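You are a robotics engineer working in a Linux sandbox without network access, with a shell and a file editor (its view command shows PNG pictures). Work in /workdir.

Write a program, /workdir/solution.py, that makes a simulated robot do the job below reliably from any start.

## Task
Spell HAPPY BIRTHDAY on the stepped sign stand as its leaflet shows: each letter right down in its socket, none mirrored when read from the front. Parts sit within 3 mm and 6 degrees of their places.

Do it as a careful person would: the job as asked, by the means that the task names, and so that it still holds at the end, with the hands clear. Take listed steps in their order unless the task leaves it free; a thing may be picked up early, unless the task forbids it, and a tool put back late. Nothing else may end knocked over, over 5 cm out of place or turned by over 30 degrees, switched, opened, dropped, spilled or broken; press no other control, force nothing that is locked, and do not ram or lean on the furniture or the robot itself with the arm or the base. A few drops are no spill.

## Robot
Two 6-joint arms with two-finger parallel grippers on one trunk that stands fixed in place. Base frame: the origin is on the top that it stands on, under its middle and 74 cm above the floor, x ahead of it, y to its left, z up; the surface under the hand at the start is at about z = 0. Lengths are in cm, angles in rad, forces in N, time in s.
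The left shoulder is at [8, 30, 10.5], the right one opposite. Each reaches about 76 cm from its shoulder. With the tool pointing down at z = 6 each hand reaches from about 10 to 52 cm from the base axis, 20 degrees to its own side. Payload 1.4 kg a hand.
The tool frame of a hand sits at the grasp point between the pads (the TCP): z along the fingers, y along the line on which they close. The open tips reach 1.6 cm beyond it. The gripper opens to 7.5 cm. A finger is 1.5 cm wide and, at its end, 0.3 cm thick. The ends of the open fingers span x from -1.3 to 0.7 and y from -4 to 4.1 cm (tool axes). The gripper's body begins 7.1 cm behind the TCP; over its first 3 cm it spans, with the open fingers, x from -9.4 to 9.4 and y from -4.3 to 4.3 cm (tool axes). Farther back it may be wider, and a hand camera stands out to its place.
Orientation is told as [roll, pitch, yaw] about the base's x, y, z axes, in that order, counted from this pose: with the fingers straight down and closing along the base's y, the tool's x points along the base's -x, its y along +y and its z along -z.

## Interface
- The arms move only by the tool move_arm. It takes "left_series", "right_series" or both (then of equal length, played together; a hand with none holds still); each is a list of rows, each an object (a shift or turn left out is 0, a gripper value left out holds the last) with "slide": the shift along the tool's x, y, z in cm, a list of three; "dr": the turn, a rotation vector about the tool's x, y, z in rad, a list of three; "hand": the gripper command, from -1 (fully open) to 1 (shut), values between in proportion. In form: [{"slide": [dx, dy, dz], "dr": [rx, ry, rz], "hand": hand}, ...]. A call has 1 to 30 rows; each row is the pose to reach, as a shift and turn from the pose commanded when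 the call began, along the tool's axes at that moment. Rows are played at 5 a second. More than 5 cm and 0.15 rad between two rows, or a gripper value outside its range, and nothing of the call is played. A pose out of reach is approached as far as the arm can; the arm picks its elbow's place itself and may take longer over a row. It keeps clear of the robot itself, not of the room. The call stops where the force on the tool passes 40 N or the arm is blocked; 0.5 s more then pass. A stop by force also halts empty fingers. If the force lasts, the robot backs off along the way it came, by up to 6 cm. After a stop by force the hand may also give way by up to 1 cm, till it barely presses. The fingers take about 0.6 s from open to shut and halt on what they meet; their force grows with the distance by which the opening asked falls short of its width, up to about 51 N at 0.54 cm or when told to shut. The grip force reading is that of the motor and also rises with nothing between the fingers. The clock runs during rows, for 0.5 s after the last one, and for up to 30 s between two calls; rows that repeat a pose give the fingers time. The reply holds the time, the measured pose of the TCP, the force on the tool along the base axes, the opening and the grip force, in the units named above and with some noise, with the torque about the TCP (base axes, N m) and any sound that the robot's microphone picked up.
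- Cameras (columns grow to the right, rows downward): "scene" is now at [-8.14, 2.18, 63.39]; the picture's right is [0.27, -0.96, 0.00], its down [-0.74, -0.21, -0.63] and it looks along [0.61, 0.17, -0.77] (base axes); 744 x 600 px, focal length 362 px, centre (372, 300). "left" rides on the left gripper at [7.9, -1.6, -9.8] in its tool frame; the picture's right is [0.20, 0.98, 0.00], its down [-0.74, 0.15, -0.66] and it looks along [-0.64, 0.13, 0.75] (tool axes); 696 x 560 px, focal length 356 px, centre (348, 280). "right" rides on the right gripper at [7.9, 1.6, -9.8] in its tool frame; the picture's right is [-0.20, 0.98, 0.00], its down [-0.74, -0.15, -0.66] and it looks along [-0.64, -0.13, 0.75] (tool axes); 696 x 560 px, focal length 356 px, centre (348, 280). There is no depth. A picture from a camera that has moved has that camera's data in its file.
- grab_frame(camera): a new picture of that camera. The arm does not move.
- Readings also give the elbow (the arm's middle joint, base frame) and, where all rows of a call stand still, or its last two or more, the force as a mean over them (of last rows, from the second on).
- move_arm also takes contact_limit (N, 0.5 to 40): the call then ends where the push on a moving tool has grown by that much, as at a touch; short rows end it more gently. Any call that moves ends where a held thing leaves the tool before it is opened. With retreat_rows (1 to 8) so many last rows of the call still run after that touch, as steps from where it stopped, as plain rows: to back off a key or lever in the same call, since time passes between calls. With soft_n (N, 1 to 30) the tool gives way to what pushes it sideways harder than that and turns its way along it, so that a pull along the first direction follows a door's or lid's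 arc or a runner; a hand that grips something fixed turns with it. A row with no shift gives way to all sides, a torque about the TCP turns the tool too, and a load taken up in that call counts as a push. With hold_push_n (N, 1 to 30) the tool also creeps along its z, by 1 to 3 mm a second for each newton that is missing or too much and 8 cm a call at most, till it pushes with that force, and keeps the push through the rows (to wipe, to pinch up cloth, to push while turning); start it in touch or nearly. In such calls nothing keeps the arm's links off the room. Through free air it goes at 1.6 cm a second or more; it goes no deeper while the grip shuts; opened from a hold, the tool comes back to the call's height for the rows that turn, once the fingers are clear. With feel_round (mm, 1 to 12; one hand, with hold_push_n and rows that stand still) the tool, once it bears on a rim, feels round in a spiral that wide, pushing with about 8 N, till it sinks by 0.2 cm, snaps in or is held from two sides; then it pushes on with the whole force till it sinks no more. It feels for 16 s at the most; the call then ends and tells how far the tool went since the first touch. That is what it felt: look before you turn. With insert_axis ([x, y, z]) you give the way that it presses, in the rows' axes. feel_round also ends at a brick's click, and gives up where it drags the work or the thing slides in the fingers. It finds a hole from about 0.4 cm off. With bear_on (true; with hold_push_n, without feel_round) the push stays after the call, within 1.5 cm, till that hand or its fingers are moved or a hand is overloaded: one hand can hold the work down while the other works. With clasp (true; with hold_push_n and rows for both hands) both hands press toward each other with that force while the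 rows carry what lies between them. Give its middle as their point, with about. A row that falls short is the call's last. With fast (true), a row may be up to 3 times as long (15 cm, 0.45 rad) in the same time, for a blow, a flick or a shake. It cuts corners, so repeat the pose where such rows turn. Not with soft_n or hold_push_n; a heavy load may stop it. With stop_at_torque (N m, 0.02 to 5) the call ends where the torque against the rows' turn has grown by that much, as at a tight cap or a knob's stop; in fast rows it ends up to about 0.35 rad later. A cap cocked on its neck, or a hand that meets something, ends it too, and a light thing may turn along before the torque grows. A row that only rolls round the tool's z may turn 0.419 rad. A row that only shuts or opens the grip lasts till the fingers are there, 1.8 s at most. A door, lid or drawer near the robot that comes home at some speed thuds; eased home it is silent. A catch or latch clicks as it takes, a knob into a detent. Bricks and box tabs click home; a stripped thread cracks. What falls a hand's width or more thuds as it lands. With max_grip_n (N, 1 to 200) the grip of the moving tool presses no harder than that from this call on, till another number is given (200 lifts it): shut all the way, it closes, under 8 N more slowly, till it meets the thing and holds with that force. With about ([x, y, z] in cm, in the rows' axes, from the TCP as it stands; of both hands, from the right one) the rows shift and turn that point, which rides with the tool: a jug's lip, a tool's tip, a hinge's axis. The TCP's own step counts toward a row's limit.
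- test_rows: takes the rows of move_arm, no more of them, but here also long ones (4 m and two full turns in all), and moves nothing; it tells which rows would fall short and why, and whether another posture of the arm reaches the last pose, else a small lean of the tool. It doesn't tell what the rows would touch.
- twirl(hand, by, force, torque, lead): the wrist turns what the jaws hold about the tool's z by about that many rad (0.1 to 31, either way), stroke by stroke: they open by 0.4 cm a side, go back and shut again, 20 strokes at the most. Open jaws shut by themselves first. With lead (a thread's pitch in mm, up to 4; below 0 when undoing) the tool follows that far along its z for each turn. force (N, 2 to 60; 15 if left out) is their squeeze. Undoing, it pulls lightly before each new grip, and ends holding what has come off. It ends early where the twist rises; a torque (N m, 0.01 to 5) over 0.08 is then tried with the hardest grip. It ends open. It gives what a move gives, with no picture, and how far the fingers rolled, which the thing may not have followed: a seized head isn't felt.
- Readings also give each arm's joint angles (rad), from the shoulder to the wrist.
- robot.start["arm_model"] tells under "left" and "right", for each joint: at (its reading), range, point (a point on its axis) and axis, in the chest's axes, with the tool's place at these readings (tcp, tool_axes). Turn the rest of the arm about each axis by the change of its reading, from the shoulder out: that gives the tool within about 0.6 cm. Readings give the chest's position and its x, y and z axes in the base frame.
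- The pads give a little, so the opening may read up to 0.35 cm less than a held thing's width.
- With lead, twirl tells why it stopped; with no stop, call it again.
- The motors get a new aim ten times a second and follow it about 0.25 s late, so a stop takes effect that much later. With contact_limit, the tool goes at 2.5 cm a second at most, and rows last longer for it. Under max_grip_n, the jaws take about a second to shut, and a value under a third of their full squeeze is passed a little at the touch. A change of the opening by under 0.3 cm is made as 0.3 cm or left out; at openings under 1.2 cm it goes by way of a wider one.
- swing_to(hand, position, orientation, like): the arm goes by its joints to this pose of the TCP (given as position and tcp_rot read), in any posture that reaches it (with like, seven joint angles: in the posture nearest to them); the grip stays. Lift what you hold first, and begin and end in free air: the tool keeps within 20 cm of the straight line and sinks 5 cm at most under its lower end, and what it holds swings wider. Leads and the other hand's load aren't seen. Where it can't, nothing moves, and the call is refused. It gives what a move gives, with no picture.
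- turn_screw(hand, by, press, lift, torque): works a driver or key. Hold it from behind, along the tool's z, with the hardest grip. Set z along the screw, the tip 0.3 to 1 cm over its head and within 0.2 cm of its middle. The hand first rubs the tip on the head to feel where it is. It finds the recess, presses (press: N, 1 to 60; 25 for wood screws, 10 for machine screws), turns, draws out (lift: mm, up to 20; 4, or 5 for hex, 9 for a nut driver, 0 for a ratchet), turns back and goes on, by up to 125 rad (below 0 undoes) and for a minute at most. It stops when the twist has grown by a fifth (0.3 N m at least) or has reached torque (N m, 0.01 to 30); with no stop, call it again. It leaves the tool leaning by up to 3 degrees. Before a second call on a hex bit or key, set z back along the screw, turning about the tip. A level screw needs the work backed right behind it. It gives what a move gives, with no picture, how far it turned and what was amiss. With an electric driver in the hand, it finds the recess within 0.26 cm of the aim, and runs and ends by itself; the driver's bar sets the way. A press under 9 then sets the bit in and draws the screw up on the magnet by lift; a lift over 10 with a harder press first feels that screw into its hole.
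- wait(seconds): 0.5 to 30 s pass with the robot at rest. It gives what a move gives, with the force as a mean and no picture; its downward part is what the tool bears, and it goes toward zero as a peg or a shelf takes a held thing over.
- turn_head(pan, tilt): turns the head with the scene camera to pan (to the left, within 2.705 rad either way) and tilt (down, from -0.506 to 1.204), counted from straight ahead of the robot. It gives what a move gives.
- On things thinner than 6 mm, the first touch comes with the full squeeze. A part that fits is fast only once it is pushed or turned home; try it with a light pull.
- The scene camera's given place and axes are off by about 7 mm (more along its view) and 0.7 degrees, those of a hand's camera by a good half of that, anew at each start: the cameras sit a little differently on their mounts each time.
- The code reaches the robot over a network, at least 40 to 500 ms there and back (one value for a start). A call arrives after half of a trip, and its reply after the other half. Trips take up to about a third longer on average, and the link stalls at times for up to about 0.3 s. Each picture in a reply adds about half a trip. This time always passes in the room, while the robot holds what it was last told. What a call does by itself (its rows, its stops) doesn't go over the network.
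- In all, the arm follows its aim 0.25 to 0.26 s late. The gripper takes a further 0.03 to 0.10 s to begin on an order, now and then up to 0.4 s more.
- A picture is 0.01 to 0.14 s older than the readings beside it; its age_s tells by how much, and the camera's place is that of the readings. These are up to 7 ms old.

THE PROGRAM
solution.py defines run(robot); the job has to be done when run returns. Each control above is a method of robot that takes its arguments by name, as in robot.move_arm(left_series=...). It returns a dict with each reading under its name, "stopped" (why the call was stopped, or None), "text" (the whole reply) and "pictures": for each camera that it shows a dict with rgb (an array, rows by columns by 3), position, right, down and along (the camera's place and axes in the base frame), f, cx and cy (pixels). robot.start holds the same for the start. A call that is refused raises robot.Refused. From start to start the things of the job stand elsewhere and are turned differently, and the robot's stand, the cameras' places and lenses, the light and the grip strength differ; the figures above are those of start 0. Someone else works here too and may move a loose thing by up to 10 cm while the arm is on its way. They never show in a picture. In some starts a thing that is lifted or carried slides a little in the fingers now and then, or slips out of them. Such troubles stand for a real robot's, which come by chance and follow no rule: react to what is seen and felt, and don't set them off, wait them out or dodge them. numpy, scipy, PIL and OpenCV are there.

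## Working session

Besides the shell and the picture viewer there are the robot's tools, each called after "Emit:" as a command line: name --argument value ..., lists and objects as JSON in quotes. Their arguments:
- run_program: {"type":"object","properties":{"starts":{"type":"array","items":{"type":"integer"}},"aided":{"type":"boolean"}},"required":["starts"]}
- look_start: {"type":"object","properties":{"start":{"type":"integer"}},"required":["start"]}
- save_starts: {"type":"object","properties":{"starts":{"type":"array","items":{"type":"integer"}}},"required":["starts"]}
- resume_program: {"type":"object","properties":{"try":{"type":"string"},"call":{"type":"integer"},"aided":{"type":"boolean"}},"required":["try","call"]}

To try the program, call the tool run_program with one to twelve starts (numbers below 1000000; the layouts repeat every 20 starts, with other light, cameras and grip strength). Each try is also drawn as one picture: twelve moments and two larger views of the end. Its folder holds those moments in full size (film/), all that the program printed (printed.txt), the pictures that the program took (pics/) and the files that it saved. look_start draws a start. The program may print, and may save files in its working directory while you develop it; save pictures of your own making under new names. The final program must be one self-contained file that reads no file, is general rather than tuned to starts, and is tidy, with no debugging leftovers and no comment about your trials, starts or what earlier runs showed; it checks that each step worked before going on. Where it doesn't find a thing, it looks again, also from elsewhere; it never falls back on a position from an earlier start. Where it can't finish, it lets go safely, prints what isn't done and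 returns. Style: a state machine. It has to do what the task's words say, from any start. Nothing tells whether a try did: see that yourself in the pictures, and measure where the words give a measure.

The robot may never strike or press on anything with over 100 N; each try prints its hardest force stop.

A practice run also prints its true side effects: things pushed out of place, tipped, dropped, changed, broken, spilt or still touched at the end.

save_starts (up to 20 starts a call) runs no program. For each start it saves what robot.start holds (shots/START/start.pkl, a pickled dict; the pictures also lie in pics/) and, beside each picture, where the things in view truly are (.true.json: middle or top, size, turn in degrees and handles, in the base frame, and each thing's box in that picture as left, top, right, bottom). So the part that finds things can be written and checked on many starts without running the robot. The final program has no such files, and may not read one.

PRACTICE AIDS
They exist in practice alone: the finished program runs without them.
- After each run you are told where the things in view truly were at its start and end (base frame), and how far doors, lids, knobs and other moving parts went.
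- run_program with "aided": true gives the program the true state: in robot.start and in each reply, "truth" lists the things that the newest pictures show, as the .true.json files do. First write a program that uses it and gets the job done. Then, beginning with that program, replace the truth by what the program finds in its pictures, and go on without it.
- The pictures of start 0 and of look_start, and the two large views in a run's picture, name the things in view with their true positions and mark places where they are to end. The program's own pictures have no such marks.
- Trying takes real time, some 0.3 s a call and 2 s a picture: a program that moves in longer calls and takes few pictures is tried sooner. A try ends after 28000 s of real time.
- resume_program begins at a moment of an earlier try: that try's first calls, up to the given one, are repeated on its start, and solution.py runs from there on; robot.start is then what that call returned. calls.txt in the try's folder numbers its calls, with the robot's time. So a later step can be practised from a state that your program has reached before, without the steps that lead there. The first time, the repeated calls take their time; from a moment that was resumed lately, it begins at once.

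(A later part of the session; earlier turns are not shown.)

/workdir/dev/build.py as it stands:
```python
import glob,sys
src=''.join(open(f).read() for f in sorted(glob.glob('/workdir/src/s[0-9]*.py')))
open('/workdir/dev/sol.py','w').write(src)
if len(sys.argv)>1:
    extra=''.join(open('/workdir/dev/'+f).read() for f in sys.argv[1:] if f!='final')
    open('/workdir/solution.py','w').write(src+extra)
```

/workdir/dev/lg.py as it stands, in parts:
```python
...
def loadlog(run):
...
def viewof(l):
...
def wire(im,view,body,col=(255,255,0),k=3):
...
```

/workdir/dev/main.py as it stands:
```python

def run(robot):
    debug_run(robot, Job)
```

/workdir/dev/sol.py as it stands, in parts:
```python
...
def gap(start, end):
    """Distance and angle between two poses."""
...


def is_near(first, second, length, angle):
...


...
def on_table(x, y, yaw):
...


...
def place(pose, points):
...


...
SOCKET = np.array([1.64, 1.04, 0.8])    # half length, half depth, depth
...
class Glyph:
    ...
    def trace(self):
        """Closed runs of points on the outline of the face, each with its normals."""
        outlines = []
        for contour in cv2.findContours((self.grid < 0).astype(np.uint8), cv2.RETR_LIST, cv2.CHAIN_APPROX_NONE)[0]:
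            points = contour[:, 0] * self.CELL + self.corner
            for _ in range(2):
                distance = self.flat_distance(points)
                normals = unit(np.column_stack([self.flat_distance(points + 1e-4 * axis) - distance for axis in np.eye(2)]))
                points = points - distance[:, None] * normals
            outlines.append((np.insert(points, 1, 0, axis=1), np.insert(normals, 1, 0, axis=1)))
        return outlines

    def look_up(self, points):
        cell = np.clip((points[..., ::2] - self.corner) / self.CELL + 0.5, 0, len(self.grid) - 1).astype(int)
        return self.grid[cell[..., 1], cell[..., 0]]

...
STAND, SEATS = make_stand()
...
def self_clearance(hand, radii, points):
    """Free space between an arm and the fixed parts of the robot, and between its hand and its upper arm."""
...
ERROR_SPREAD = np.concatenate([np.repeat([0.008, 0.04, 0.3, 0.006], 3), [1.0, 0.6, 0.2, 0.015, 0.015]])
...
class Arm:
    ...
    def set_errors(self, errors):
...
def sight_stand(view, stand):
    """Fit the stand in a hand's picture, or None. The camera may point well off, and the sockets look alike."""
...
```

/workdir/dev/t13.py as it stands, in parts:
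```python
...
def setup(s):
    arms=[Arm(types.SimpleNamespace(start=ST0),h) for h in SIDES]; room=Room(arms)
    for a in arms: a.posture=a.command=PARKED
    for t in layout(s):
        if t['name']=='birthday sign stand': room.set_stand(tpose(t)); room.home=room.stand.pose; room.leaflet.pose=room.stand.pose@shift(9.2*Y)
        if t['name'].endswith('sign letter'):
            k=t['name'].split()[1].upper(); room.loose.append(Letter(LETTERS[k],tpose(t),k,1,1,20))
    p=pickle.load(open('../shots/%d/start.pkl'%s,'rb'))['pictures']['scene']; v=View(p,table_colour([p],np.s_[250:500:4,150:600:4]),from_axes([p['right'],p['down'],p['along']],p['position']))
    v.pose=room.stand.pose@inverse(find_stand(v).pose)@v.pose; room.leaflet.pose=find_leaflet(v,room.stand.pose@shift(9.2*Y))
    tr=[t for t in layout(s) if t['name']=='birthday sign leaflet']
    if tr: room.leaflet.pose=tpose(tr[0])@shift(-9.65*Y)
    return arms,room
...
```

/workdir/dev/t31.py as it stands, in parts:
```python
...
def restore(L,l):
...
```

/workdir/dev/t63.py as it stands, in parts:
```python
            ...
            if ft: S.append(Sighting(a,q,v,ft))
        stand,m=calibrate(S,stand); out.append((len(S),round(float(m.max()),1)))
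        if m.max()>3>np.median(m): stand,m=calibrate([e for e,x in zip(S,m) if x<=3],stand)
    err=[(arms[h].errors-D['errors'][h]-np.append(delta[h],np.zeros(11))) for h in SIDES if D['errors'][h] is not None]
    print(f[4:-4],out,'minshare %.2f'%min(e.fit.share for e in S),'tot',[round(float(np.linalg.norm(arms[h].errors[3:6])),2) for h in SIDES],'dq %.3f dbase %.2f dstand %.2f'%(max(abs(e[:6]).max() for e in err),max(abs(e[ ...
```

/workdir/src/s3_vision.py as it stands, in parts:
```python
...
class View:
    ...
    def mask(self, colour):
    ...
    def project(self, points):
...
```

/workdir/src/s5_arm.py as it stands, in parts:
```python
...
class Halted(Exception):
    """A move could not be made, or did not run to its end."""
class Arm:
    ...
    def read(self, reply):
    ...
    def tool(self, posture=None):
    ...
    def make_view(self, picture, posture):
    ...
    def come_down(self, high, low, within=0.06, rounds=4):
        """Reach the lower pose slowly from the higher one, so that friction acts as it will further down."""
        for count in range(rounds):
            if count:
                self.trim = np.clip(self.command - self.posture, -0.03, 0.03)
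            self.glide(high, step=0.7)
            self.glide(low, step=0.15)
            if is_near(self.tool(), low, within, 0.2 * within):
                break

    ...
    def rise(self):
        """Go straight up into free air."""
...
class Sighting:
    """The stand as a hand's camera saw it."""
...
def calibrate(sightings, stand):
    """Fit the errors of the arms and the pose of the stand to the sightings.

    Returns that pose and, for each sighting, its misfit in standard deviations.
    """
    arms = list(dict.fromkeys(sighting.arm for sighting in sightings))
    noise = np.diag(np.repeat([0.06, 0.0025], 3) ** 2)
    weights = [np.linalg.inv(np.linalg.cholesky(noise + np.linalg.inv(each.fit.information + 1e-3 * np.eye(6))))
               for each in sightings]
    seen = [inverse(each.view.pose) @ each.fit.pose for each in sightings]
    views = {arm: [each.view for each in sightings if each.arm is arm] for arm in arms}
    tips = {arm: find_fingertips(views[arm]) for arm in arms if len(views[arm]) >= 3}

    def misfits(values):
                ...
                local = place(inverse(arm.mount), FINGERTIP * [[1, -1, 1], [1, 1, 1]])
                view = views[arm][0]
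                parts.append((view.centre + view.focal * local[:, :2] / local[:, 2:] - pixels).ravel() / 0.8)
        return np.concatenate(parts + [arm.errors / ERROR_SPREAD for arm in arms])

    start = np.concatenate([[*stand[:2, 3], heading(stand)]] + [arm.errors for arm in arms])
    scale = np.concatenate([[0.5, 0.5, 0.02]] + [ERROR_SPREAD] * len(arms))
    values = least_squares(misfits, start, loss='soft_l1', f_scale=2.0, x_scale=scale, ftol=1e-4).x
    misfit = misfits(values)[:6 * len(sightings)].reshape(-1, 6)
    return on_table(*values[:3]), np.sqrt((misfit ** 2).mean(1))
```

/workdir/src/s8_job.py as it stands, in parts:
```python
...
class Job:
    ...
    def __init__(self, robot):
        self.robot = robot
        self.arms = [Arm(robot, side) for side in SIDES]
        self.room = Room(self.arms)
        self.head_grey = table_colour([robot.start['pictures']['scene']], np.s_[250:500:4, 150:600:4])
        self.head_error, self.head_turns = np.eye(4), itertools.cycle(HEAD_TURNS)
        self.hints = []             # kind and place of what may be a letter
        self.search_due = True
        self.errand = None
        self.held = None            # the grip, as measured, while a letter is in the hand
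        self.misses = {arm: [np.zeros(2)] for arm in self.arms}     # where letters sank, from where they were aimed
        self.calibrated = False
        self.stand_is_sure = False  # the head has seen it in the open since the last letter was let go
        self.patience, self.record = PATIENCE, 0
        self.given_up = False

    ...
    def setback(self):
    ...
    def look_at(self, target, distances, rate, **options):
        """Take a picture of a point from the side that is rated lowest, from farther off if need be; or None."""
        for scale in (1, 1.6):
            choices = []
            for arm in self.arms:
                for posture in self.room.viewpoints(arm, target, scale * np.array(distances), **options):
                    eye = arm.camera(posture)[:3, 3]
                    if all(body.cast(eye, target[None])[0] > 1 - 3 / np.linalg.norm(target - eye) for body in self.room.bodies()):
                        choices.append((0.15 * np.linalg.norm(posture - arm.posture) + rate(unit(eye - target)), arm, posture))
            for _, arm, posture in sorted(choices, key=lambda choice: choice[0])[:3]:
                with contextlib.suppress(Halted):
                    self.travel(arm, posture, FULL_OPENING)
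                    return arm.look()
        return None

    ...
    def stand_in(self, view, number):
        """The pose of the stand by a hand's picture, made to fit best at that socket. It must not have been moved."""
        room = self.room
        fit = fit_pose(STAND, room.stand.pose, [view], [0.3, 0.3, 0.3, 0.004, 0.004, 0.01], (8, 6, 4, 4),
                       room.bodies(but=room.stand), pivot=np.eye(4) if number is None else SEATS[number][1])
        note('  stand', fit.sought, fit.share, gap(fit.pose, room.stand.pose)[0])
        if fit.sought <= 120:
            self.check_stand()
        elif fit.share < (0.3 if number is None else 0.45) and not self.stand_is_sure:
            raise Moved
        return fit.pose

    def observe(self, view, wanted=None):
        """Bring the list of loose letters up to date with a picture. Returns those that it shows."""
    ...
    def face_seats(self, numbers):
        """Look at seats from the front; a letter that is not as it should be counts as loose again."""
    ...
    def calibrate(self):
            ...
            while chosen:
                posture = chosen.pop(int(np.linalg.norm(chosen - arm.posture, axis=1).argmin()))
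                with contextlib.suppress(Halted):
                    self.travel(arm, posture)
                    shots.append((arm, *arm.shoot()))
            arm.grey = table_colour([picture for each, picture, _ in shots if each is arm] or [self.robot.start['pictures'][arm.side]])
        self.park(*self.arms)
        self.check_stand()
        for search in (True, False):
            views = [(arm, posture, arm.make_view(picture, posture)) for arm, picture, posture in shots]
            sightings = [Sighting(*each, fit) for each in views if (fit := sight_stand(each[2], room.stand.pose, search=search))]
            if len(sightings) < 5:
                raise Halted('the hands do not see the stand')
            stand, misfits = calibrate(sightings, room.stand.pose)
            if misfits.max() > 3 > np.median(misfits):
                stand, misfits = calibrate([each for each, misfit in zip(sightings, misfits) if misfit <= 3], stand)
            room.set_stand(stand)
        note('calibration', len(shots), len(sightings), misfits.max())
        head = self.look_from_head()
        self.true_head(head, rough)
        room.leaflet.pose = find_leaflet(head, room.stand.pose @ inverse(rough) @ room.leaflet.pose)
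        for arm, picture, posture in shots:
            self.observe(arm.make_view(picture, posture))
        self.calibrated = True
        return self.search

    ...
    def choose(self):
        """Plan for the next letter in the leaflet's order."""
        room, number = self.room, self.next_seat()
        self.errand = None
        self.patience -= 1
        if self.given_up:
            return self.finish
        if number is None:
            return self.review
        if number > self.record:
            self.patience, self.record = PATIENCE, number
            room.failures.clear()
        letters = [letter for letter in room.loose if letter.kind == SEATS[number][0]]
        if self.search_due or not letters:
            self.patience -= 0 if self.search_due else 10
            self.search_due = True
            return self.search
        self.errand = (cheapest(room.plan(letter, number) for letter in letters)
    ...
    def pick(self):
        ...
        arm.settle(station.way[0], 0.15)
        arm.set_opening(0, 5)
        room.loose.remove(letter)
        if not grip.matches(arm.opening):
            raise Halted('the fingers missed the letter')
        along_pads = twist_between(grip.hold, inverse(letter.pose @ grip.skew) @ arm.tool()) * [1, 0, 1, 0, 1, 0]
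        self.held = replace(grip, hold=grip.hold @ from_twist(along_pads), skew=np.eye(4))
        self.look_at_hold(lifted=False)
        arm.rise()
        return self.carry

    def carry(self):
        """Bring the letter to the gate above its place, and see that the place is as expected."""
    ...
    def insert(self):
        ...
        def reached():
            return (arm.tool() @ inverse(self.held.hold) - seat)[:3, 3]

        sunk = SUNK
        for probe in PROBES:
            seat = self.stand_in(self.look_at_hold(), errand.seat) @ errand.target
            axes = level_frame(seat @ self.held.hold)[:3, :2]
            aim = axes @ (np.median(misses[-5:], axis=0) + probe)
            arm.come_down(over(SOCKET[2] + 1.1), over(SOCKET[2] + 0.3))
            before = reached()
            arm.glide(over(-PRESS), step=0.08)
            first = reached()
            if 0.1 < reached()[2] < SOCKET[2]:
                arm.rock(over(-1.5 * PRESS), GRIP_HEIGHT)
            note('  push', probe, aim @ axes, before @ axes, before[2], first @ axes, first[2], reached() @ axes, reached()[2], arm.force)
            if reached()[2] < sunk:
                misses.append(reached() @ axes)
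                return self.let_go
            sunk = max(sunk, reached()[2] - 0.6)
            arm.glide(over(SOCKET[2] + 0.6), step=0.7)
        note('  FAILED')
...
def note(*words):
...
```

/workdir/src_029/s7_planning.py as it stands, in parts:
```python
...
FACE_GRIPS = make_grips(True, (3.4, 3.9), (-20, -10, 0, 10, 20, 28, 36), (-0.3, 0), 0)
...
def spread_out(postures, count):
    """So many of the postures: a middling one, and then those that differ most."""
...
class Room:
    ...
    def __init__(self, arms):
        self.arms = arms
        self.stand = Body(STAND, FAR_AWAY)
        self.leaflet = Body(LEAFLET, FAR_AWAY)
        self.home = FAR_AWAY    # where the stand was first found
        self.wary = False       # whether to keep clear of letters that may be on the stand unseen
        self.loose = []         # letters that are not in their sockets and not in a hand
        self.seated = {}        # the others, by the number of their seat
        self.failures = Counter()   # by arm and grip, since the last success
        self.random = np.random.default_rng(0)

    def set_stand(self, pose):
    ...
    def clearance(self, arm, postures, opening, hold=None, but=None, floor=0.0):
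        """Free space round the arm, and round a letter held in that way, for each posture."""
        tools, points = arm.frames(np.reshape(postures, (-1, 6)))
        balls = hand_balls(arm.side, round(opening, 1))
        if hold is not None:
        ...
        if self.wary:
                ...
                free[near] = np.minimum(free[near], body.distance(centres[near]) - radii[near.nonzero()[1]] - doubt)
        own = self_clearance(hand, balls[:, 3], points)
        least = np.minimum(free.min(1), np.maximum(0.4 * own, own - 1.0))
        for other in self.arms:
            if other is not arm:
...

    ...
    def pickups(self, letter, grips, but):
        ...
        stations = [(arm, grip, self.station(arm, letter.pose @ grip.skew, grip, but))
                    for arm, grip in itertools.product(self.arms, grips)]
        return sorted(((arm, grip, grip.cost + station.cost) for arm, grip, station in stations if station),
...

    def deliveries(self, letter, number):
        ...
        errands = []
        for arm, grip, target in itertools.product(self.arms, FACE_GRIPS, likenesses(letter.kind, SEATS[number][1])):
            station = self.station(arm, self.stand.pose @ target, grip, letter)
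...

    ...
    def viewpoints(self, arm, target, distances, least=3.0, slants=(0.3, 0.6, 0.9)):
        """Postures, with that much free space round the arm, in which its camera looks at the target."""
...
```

```bash
cd /workdir && python - <<'EOF'
def sub(p,*pairs):
    s=open(p).read()
    for old,new in pairs:
        assert s.count(old)==1,(p,old,s.count(old)); s=s.replace(old,new)
    open(p,'w').write(s)
sub('src/s8_job.py',
("""        for search in (True, False):
            views = [(arm, posture, arm.make_view(picture, posture)) for arm, picture, posture in shots]
            sightings = [Sighting(*each, fit) for each in views if (fit := sight_stand(each[2], room.stand.pose, search=search))]
            if len(sightings) < 5:
                raise Halted('the hands do not see the stand')
            stand, misfits = calibrate(sightings, room.stand.pose)
            if misfits.max() > 3 > np.median(misfits):
                stand, misfits = calibrate([each for each, misfit in zip(sightings, misfits) if misfit <= 3], stand)
            room.set_stand(stand)
        note('calibration', len(shots), len(sightings), misfits.max())
""","""        for _ in range(2):
            views = [(arm, posture, arm.make_view(picture, posture)) for arm, picture, posture in shots]
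            sightings = [Sighting(*each, fit) for each in views if (fit := sight_stand(each[2], room.stand.pose))]
            stand, sightings = calibrate(sightings, room.stand.pose)
            room.set_stand(stand)
        room.working = [arm for arm in self.arms if sum(each.arm is arm for each in sightings) >= 4]
        note('calibration', len(shots), len(sightings), len(room.working), gap(rough, stand))
        if not room.working:
            raise Halted('the hands do not see the stand')
"""),
("""        for arm, picture, posture in shots:
            self.observe(arm.make_view(picture, posture))
""","""        for arm, picture, posture in shots:
            if arm in room.working:
                self.observe(arm.make_view(picture, posture))
"""),
("""            for arm in self.arms:
                for posture in self.room.viewpoints""","""            for arm in self.room.working:
                for posture in self.room.viewpoints"""),
("""            before = reached()
""","""            before = reached()
            if reached()[2] > SOCKET[2] + 1.1:
                break
"""),
("""        arm.rise()
        self.setback()
        return self.carry if""","""        arm.rise()
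        self.setback()
        self.review_due = True
        return self.carry if"""),
("""        self.search_due = True
        self.errand = None
""","""        self.search_due, self.review_due = True, False
        self.errand = None
"""),
("""        if number is None:
            return self.review
""","""        if number is None or self.review_due:
            return self.review
"""),
("""        room = self.room
        self.face_seats(sorted(""","""        room, self.review_due = self.room, False
        self.face_seats(sorted("""),
)
sub('src/s7_planning.py',
("""        self.arms = arms
""","""        self.arms = arms
        self.working = []       # the arms that are calibrated
"""),
("for arm, grip in itertools.product(self.arms, grips)]","for arm, grip in itertools.product(self.working, grips)]"),
("itertools.product(self.arms, FACE_GRIPS, like","itertools.product(self.working, FACE_GRIPS, like"),
)
sub('src/s5_arm.py',
("""            if is_near(self.tool(), low, within, 0.2 * within):
""","""            if is_near(self.tool(), low, within, 0.2 * within) or self.tool()[2, 3] > high[2, 3]:
"""),
("""    Returns that pose and, for each sighting, its misfit in standard deviations.
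    \"\"\"
""","""    Returns that pose and the sightings that agree with it; the others are left out, worst first.
    \"\"\"
    if len(sightings) < 4:
        return stand, []
"""),
("""    misfit = misfits(values)[:6 * len(sightings)].reshape(-1, 6)
    return on_table(*values[:3]), np.sqrt((misfit ** 2).mean(1))
""","""    misfit = np.sqrt((misfits(values)[:6 * len(sightings)].reshape(-1, 6) ** 2).mean(1))
    if misfit.max() > 3:
        return calibrate([each for index, each in enumerate(sightings) if index != misfit.argmax()], stand)
    return on_table(*values[:3]), sightings
"""))
sub('dev/t31.py',("room.home=room.stand.pose","room.working=arms; room.home=room.stand.pose"))
sub('dev/t63.py',("""        stand,m=calibrate(S,stand); out.append((len(S),round(float(m.max()),1)))
        if m.max()>3>np.median(m): stand,m=calibrate([e for e,x in zip(S,m) if x<=3],stand)
""","""        n=len(S); stand,S=calibrate(S,stand); out.append((n,len(S)))
"""))
EOF
cd dev; python build.py; grep -n "Room(" t13.py t27.py t40.py | head; (OMP_NUM_THREADS=1 python t63.py 0.05 2 > /tmp/a.txt &  OMP_NUM_THREADS=1 python t63.py 0.11 4 > /tmp/b.txt; wait); cat /tmp/a.txt /tmp/b.txt
```

```text
t13.py:10:    arms=[Arm(types.SimpleNamespace(start=ST0),h) for h in SIDES]; room=Room(arms)
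017_start100 [(15, 15), (16, 16)] minshare 0.86 tot [0.2, 0.1] dq 0.002 dbase 0.05 dstand 0.06 14s
017_start103 [(16, 16), (16, 16)] minshare 0.88 tot [0.03, 0.08] dq 0.003 dbase 0.05 dstand 0.05 13s
017_start107 [(15, 14), (16, 16)] minshare 0.85 tot [0.16, 0.03] dq 0.006 dbase 0.17 dstand 0.22 14s
017_start109 [(15, 15), (16, 16)] minshare 0.81 tot [0.06, 0.13] dq 0.002 dbase 0.06 dstand 0.08 13s
017_start114 [(16, 16), (16, 16)] minshare 0.88 tot [0.09, 0.06] dq 0.006 dbase 0.20 dstand 0.21 13s
018_start122 [(16, 15), (16, 16)] minshare 0.89 tot [0.05, 0.08] dq 0.009 dbase 0.22 dstand 0.27 12s
018_start125 [(14, 14), (16, 16)] minshare 0.76 tot [0.15, 0.14] dq 0.003 dbase 0.09 dstand 0.09 12s
018_start128 [(16, 16), (16, 16)] minshare 0.82 tot [0.07, 0.08] dq 0.006 dbase 0.19 dstand 0.28 11s
018_start130 [(15, 15), (16, 16)] minshare 0.83 tot [0.13, 0.18] dq 0.003 dbase 0.07 dstand 0.07 12s
019_start201 [(15, 15), (16, 16)] minshare 0.87 tot [0.09, 0.11] dq 0.004 dbase 0.09 dstand 0.10 13s
019_start203 [(16, 15), (16, 16)] minshare 0.85 tot [0.05, 0.13] dq 0.002 dbase 0.02 dstand 0.04 13s
019_start205 [(14, 14), (16, 16)] minshare 0.85 tot [0.14, 0.15] dq 0.003 dbase 0.08 dstand 0.07 12s
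019_start207 [(15, 15), (16, 16)] minshare 0.88 tot [0.11, 0.08] dq 0.003 dbase 0.04 dstand 0.05 12s
019_start209 [(15, 15), (16, 16)] minshare 0.84 tot [0.1, 0.1] dq 0.008 dbase 0.05 dstand 0.05 11s
019_start212 [(16, 16), (16, 16)] minshare 0.90 tot [0.08, 0.09] dq 0.003 dbase 0.04 dstand 0.06 11s
021_start204 [(15, 15), (16, 16)] minshare 0.85 tot [0.1, 0.06] dq 0.001 dbase 0.03 dstand 0.01 15s
021_start213 [(14, 13), (16, 16)] minshare 0.87 tot [0.11, 0.09] dq 0.005 dbase 0.15 dstand 0.19 14s
022_start1 [(16, 16), (16, 16)] minshare 0.86 tot [0.14, 0.05] dq 0.004 dbase 0.10 dstand 0.13 12s
022_start3 [(11, 11), (15, 15)] minshare 0.78 tot [0.14, 0.08] dq 0.003 dbase 0.06 dstand 0.05 12s
023_start11 [(14, 14), (16, 16)] minshare 0.82 tot [0.22, 0.03] dq 0.005 dbase 0.14 dstand 0.14 11s
023_start4 [(16, 16), (16, 16)] minshare 0.87 tot [0.08, 0.09] dq 0.002 dbase 0.03 dstand 0.04 14s
028_start11 [(12, 12), (16, 16)] minshare 0.83 tot [0.14, 0.07] dq 0.002 dbase 0.04 dstand 0.04 13s
028_start4 [(16, 16), (16, 16)] minshare 0.87 tot [0.09, 0.13] dq 0.001 dbase 0.03 dstand 0.03 13s
029_start301 [(16, 16), (16, 16)] minshare 0.79 tot [0.13, 0.13] dq 0.003 dbase 0.05 dstand 0.02 13s
029_start303 [(16, 16), (16, 16)] minshare 0.85 tot [0.15, 0.19] dq 0.003 dbase 0.09 dstand 0.10 13s
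029_start305 [(16, 16), (16, 16)] minshare 0.87 tot [0.15, 0.22] dq 0.007 dbase 1.95 dstand 2.16 14s
029_start307 [(16, 16), (16, 16)] minshare 0.86 tot [0.15, 0.09] dq 0.005 dbase 0.02 dstand 0.01 14s
029_start309 [(15, 15), (16, 16)] minshare 0.86 tot [0.04, 0.08] dq 0.003 dbase 0.06 dstand 0.07 12s
017_start100 [(16, 16), (16, 16)] minshare 0.86 tot [0.17, 0.22] dq 0.007 dbase 0.14 dstand 0.05 13s
017_start103 [(11, 11), (16, 16)] minshare 0.88 tot [0.35, 0.15] dq 0.006 dbase 0.13 dstand 0.14 14s
017_start107 [(14, 14), (16, 16)] minshare 0.85 tot [0.28, 0.12] dq 0.013 dbase 0.39 dstand 0.49 14s
017_start109 [(13, 12), (16, 16)] minshare 0.80 tot [0.1, 0.08] dq 0.011 dbase 0.33 dstand 0.47 14s
017_start114 [(15, 15), (16, 16)] minshare 0.88 tot [0.17, 0.17] dq 0.014 dbase 0.39 dstand 0.45 13s
018_start122 [(16, 16), (16, 16)] minshare 0.89 tot [0.08, 0.27] dq 0.013 dbase 0.36 dstand 0.52 11s
018_start125 [(14, 14), (16, 16)] minshare 0.76 tot [0.18, 0.24] dq 0.010 dbase 0.07 dstand 0.08 12s
018_start128 [(16, 16), (16, 16)] minshare 0.82 tot [0.22, 0.21] dq 0.004 dbase 0.06 dstand 0.11 12s
018_start130 [(15, 15), (16, 16)] minshare 0.83 tot [0.06, 0.14] dq 0.008 dbase 0.20 dstand 0.23 12s
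019_start201 [(14, 14), (16, 16)] minshare 0.87 tot [0.04, 0.24] dq 0.007 dbase 0.19 dstand 0.19 12s
019_start203 [(14, 14), (16, 16)] minshare 0.85 tot [0.34, 0.19] dq 0.011 dbase 0.20 dstand 0.32 12s
019_start205 [(14, 14), (16, 16)] minshare 0.85 tot [0.25, 0.3] dq 0.007 dbase 0.12 dstand 0.14 12s
019_start207 [(16, 16), (16, 16)] minshare 0.88 tot [0.05, 0.12] dq 0.006 dbase 0.19 dstand 0.23 12s
019_start209 [(13, 13), (16, 16)] minshare 0.84 tot [0.12, 0.32] dq 0.007 dbase 0.21 dstand 0.28 12s
019_start212 [(16, 16), (16, 16)] minshare 0.90 tot [0.22, 0.17] dq 0.008 dbase 0.10 dstand 0.25 12s
021_start204 [(10, 10), (16, 16)] minshare 0.85 tot [0.36, 0.18] dq 0.006 dbase 0.17 dstand 0.19 13s
021_start213 [(14, 13), (16, 15)] minshare 0.88 tot [0.21, 0.29] dq 0.005 dbase 0.13 dstand 0.22 14s
022_start1 [(16, 16), (16, 16)] minshare 0.86 tot [0.24, 0.24] dq 0.008 dbase 0.20 dstand 0.22 13s
022_start3 [(13, 13), (15, 15)] minshare 0.78 tot [0.33, 0.16] dq 0.004 dbase 0.07 dstand 0.11 13s
023_start11 [(15, 15), (16, 16)] minshare 0.82 tot [0.23, 0.13] dq 0.006 dbase 0.17 dstand 0.17 12s
023_start4 [(16, 16), (16, 16)] minshare 0.87 tot [0.13, 0.11] dq 0.007 dbase 0.15 dstand 0.09 13s
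028_start11 [(13, 13), (16, 16)] minshare 0.83 tot [0.11, 0.11] dq 0.003 dbase 0.05 dstand 0.04 13s
028_start4 [(15, 15), (16, 16)] minshare 0.87 tot [0.19, 0.2] dq 0.019 dbase 0.43 dstand 0.15 13s
029_start301 [(15, 15), (16, 16)] minshare 0.79 tot [0.12, 0.18] dq 0.005 dbase 0.09 dstand 0.06 14s
029_start303 [(11, 8), (16, 16)] minshare 0.85 tot [0.34, 0.34] dq 0.015 dbase 0.43 dstand 0.48 15s
029_start305 [(14, 14), (16, 16)] minshare 0.87 tot [0.22, 0.29] dq 0.008 dbase 1.97 dstand 1.79 14s
029_start307 [(15, 15), (16, 16)] minshare 0.86 tot [0.18, 0.15] dq 0.004 dbase 0.10 dstand 0.14 14s
029_start309 [(14, 13), (16, 16)] minshare 0.86 tot [0.11, 0.1] dq 0.010 dbase 0.32 dstand 0.46 13s
```

```bash
cd /workdir && cat > dev/ed.py <<'EOF'
def sub(p,*pairs):
    s=open('/workdir/'+p).read()
    for old,new in pairs:
        assert s.count(old)==1,(p,old,s.count(old)); s=s.replace(old,new)
    open('/workdir/'+p,'w').write(s)
EOF
cd dev; python - <<'EOF'
from ed import sub
sub('src/s7_planning.py',
("""        own = self_clearance(hand, balls[:, 3], points)
        least = np.minimum(free.min(1), np.maximum(0.4 * own, own - 1.0))
""","""        own = self_clearance(hand, balls[:, 3], points)
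        least = np.minimum(free.min(1) - (0 if arm in self.working else 2), np.maximum(0.4 * own, own - 1.0))
"""))
sub('src/s8_job.py',
("""        for arm in self.arms:
            chosen = spread_out(np.vstack([room.viewpoints(arm, place(rough, np.array([aside, 0, 4])), (26, 34), 5)
""","""        for arm in self.arms:
            arm.set_errors(np.zeros(len(ERROR_SPREAD)))
            chosen = spread_out(np.vstack([room.viewpoints(arm, place(rough, np.array([aside, 0, 4])), (26, 34))
"""))
EOF
sed -n 1,16p t13.py; cd ..; for s in 300 301 302 303 304 306 307 308 309; do echo == $s; grep -E "STOP|halted|moved in|MOVED|FAILED|gone|not shown|changed|divert|search|examine|no way" runs/029_start$s/notes.txt | cut -c1-150; grep -c push runs/029_start$s/notes.txt; done
```

```text
from lg import *
import json
def layout(s):
    T={}
    for f in glob.glob('../shots/%d/pics/*.true.json'%s):
        d=json.load(open(f)); d=d if isinstance(d,list) else d.get('things',d)
        for t in d: T[(t['name'],tuple(t['centre']))]=t
    return list(T.values())
def setup(s):
    arms=[Arm(types.SimpleNamespace(start=ST0),h) for h in SIDES]; room=Room(arms)
    for a in arms: a.posture=a.command=PARKED
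    for t in layout(s):
        if t['name']=='birthday sign stand': room.set_stand(tpose(t)); room.home=room.stand.pose; room.leaflet.pose=room.stand.pose@shift(9.2*Y)
        if t['name'].endswith('sign letter'):
            k=t['name'].split()[1].upper(); room.loose.append(Letter(LETTERS[k],tpose(t),k,1,1,20))
    p=pickle.load(open('../shots/%d/start.pkl'%s,'rb'))['pictures']['scene']; v=View(p,table_colour([p],np.s_[250:500:4,150:600:4]),from_axes([p['right'],p['down'],p['along']],p['position']))
== 300
[67] search [] 13 0 0
[70] moved in pick
[283]   hold 48 63 109 [ 0.02  -0.033 -0.165 -0.005 -0.013 -0.001] MOVED
13
== 301
[64] search [] 13 0 0
15
== 302
[29] moved in calibrate
[88] search [] 13 0 0
[451] moved in let_go
13
== 303
[45] moved in calibrate
[107] search [] 13 0 0
13
== 304
[64] search [] 13 0 0
[208]   hold 37 53 115 [ 0.03  -0.01  -0.178 -0.001 -0.013  0.001] MOVED
[424]   hold 32 58 80 [ 0.225  0.02  -0.113  0.002 -0.056  0.001] MOVED
[514]   hold 36 80 104 [-0.039  0.026 -0.305  0.     0.007 -0.001] MOVED
15
== 306
[67] search [] 13 0 0
13
== 307
[65] search [] 13 0 0
[110]   hold 23 60 110 [ 0.253  0.054 -0.404  0.003 -0.058  0.003] MOVED
[489]   hold 40 79 118 [-0.13   0.027 -0.221  0.007  0.017  0.002] MOVED
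14
== 308
[63] search [] 13 0 0
14
== 309
[63] STOP move_arm None [] [('right hand out of reach, approached as far as the arm can', "row 14 (row 14: the arm can't take that pose from this post
[63] halted in calibrate right hand out of reach, approached as far as the arm can
[125] search [] 13 0 0
16
```

```bash
cd /workdir; sed -i 's/room=Room(arms)$/room=Room(arms); room.working=arms/' dev/t13.py; grep -E "locate" runs/029_start302/notes.txt; grep -E "^\[(4[3-6][0-9])\]" runs/029_start302/notes.txt | cut -c1-200; grep -E "^\[(5[0-9]|6[0-9])\]" runs/029_start309/notes.txt | cut -c1-600; sed -n 58,66p runs/029_start309/calls.txt | cut -c1-250
```

```text
[7] locate 558 0.889 [-257.904   16.809   -0.392   -0.013   -0.017   -1.704]
[32] locate 569 0.906 [ 1.846  2.304 -0.003 -0.006 -0.001 -0.046]
[455] locate 181 0.736 [-0.045  0.044 -0.037  0.008  0.004  0.005]
[430]   hold 52 66 124 [ 0.143  0.066  0.034 -0.005 -0.002  0.002] 
[432]   head 282 0.759 0.012
[437]   hold 57 57 124 [ 0.023 -0.004 -0.002  0.    -0.002  0.003] 
[437]   stand 81 0.914 0.041
[438]   head 228 0.741 0.014
[441]   hold 69 69 124 [ 0.026 -0.016  0.01  -0.003 -0.002  0.001] 
[441]   stand 111 0.577 0.114
[442]   head 142 0.423 0.017
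[442]   head found None
[447]   push (0, 0) [0. 0.] [0.038 0.021] 1.123 [ 0.142 -0.024] -0.055 [ 0.142 -0.024] -0.055 [2.2 0.8 2.7]
[451]   stand 159 0.138 0.297
[451] moved in let_go
[455] locate 181 0.736 [-0.045  0.044 -0.037  0.008  0.004  0.005]
[455] errand 10 D left 17 10 1.352 0.378
[456]   head 246 0.736 0.002
[458]   stand 0 0.0 0.0
[459]   head 246 0.724 0.003
[466]   hold 79 79 102 [ 0.06   0.032  0.019 -0.007 -0.005 -0.002] 
[468]   head 246 0.744 0.001
[51]   head 191 0.592 0.002
[51]   head found None
[54]   head 628 0.889 0.002
[57]   head 521 0.904 0.002
[63] STOP move_arm None [] [('right hand out of reach, approached as far as the arm can', "row 14 (row 14: the arm can't take that pose from this posture; short by 1.0 cm and 0.035 rad)")]
[63] halted in calibrate right hand out of reach, approached as far as the arm can
[66] locate 564 0.898 [ 0.     0.003  0.005 -0.001  0.     0.   ]
[67]   head 628 0.901 0.001
58 115.4 s move_arm
59 121.2 s move_arm
60 121.4 s grab_frame
61 123.4 s move_arm
62 127.6 s move_arm
63 131.1 s move_arm
64 132.1 s swing_to
65 133.9 s move_arm
66 134.2 s grab_frame
```

```bash
cd /workdir/dev; ls ../runs/029_start302/pics | grep -E "^(44[0-9]|45[0-9])" | head -20; cat > t64.py <<'EOF'
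from t31 import *
run=sys.argv[1]; L=loadlog(run); ims=[]
for n in map(int,sys.argv[2:]):
    l=[x for x in L if x['n']==n][0]; arms,room=restore(L,l); a,v=viewof(l)
    im=cv2.imdecode(l['pic']['rgb'],1)[:,:,::-1].copy(); m=im.copy(); m[v.mask('wood')>0]=(255,0,255); wire(im,v,room.stand,k=1)
    ims.append(np.vstack([im[:400],m[:400]]))
    P=v.project(place(room.stand.pose,STAND.rims['wood'].points)); 
    sil=np.zeros(im.shape[:2],np.uint8)
    for s in STAND.solids: cv2.fillConvexPoly(sil,cv2.convexHull(v.project(place(room.stand.pose,s.corners)).astype(np.int32)),1)
    k=(sil>0)&(v.value>0.3)&(v.hue>15)&(v.hue<50)
    print(n,'hue',np.percentile(v.hue[k],[5,25,50,75,95]),'sat',np.percentile(v.saturation[k],[5,25,50,75,95]),'grey',l['grey'])
cv2.imwrite('../view/a.png',np.hstack(ims))
EOF
python t64.py 029_start302 441 451
```

```text
441_left.json
441_left.png
442_scene.json
442_scene.png
443_scene.json
443_scene.png
448_right.json
448_right.png
449_scene.json
449_scene.png
456_right.json
456_right.png
458_scene.json
458_scene.png
441 hue [26.992 28.561 29.335 30.371 31.775] sat [0.297 0.445 0.498 0.554 0.58 ] grey [150. 161. 161.]
451 hue [22.208 28.244 29.697 31.436 39.193] sat [0.083 0.429 0.46  0.513 0.852] grey [150. 161. 161.]
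```

View /workdir/view/a.png

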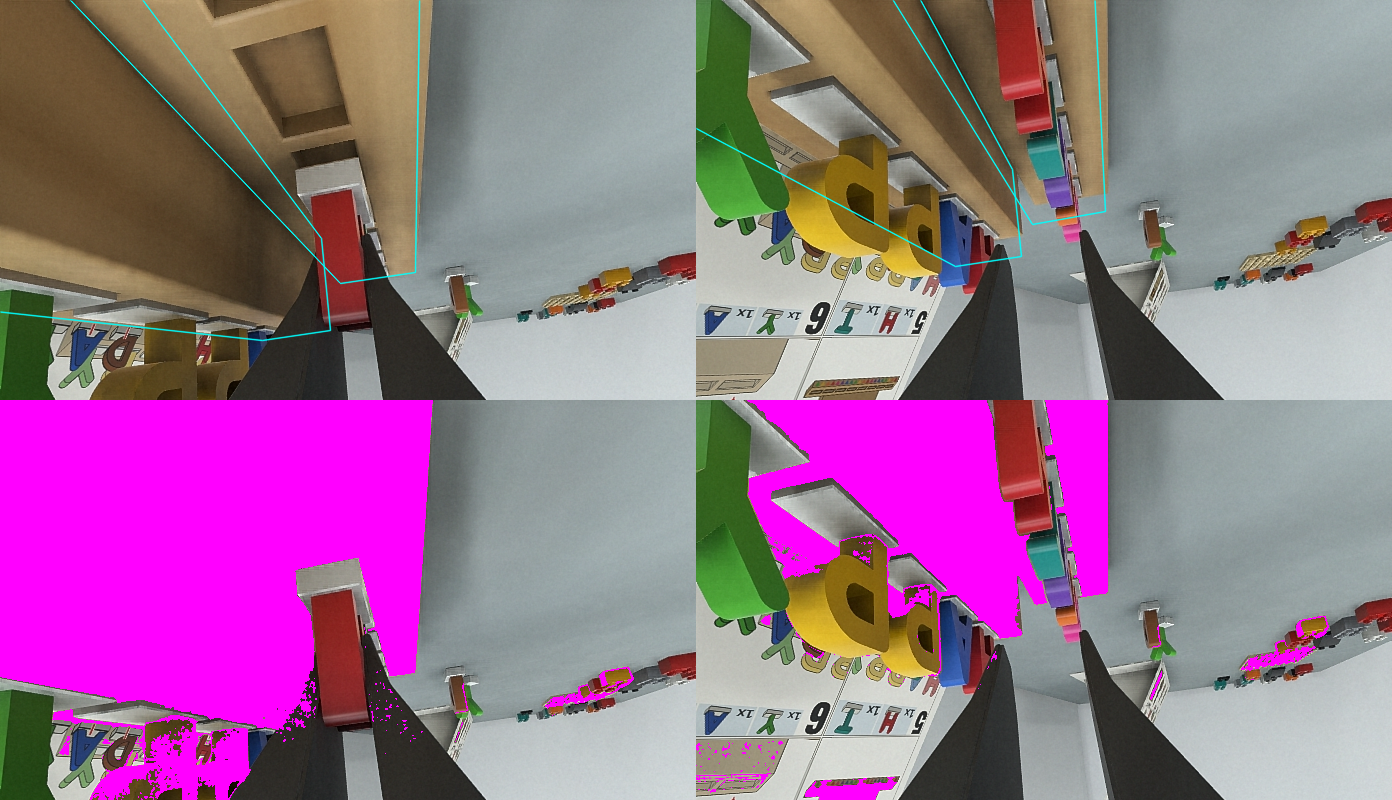

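```bash
cd /workdir/dev; python build.py dbg.py main.py
```

```text
(no output)
```

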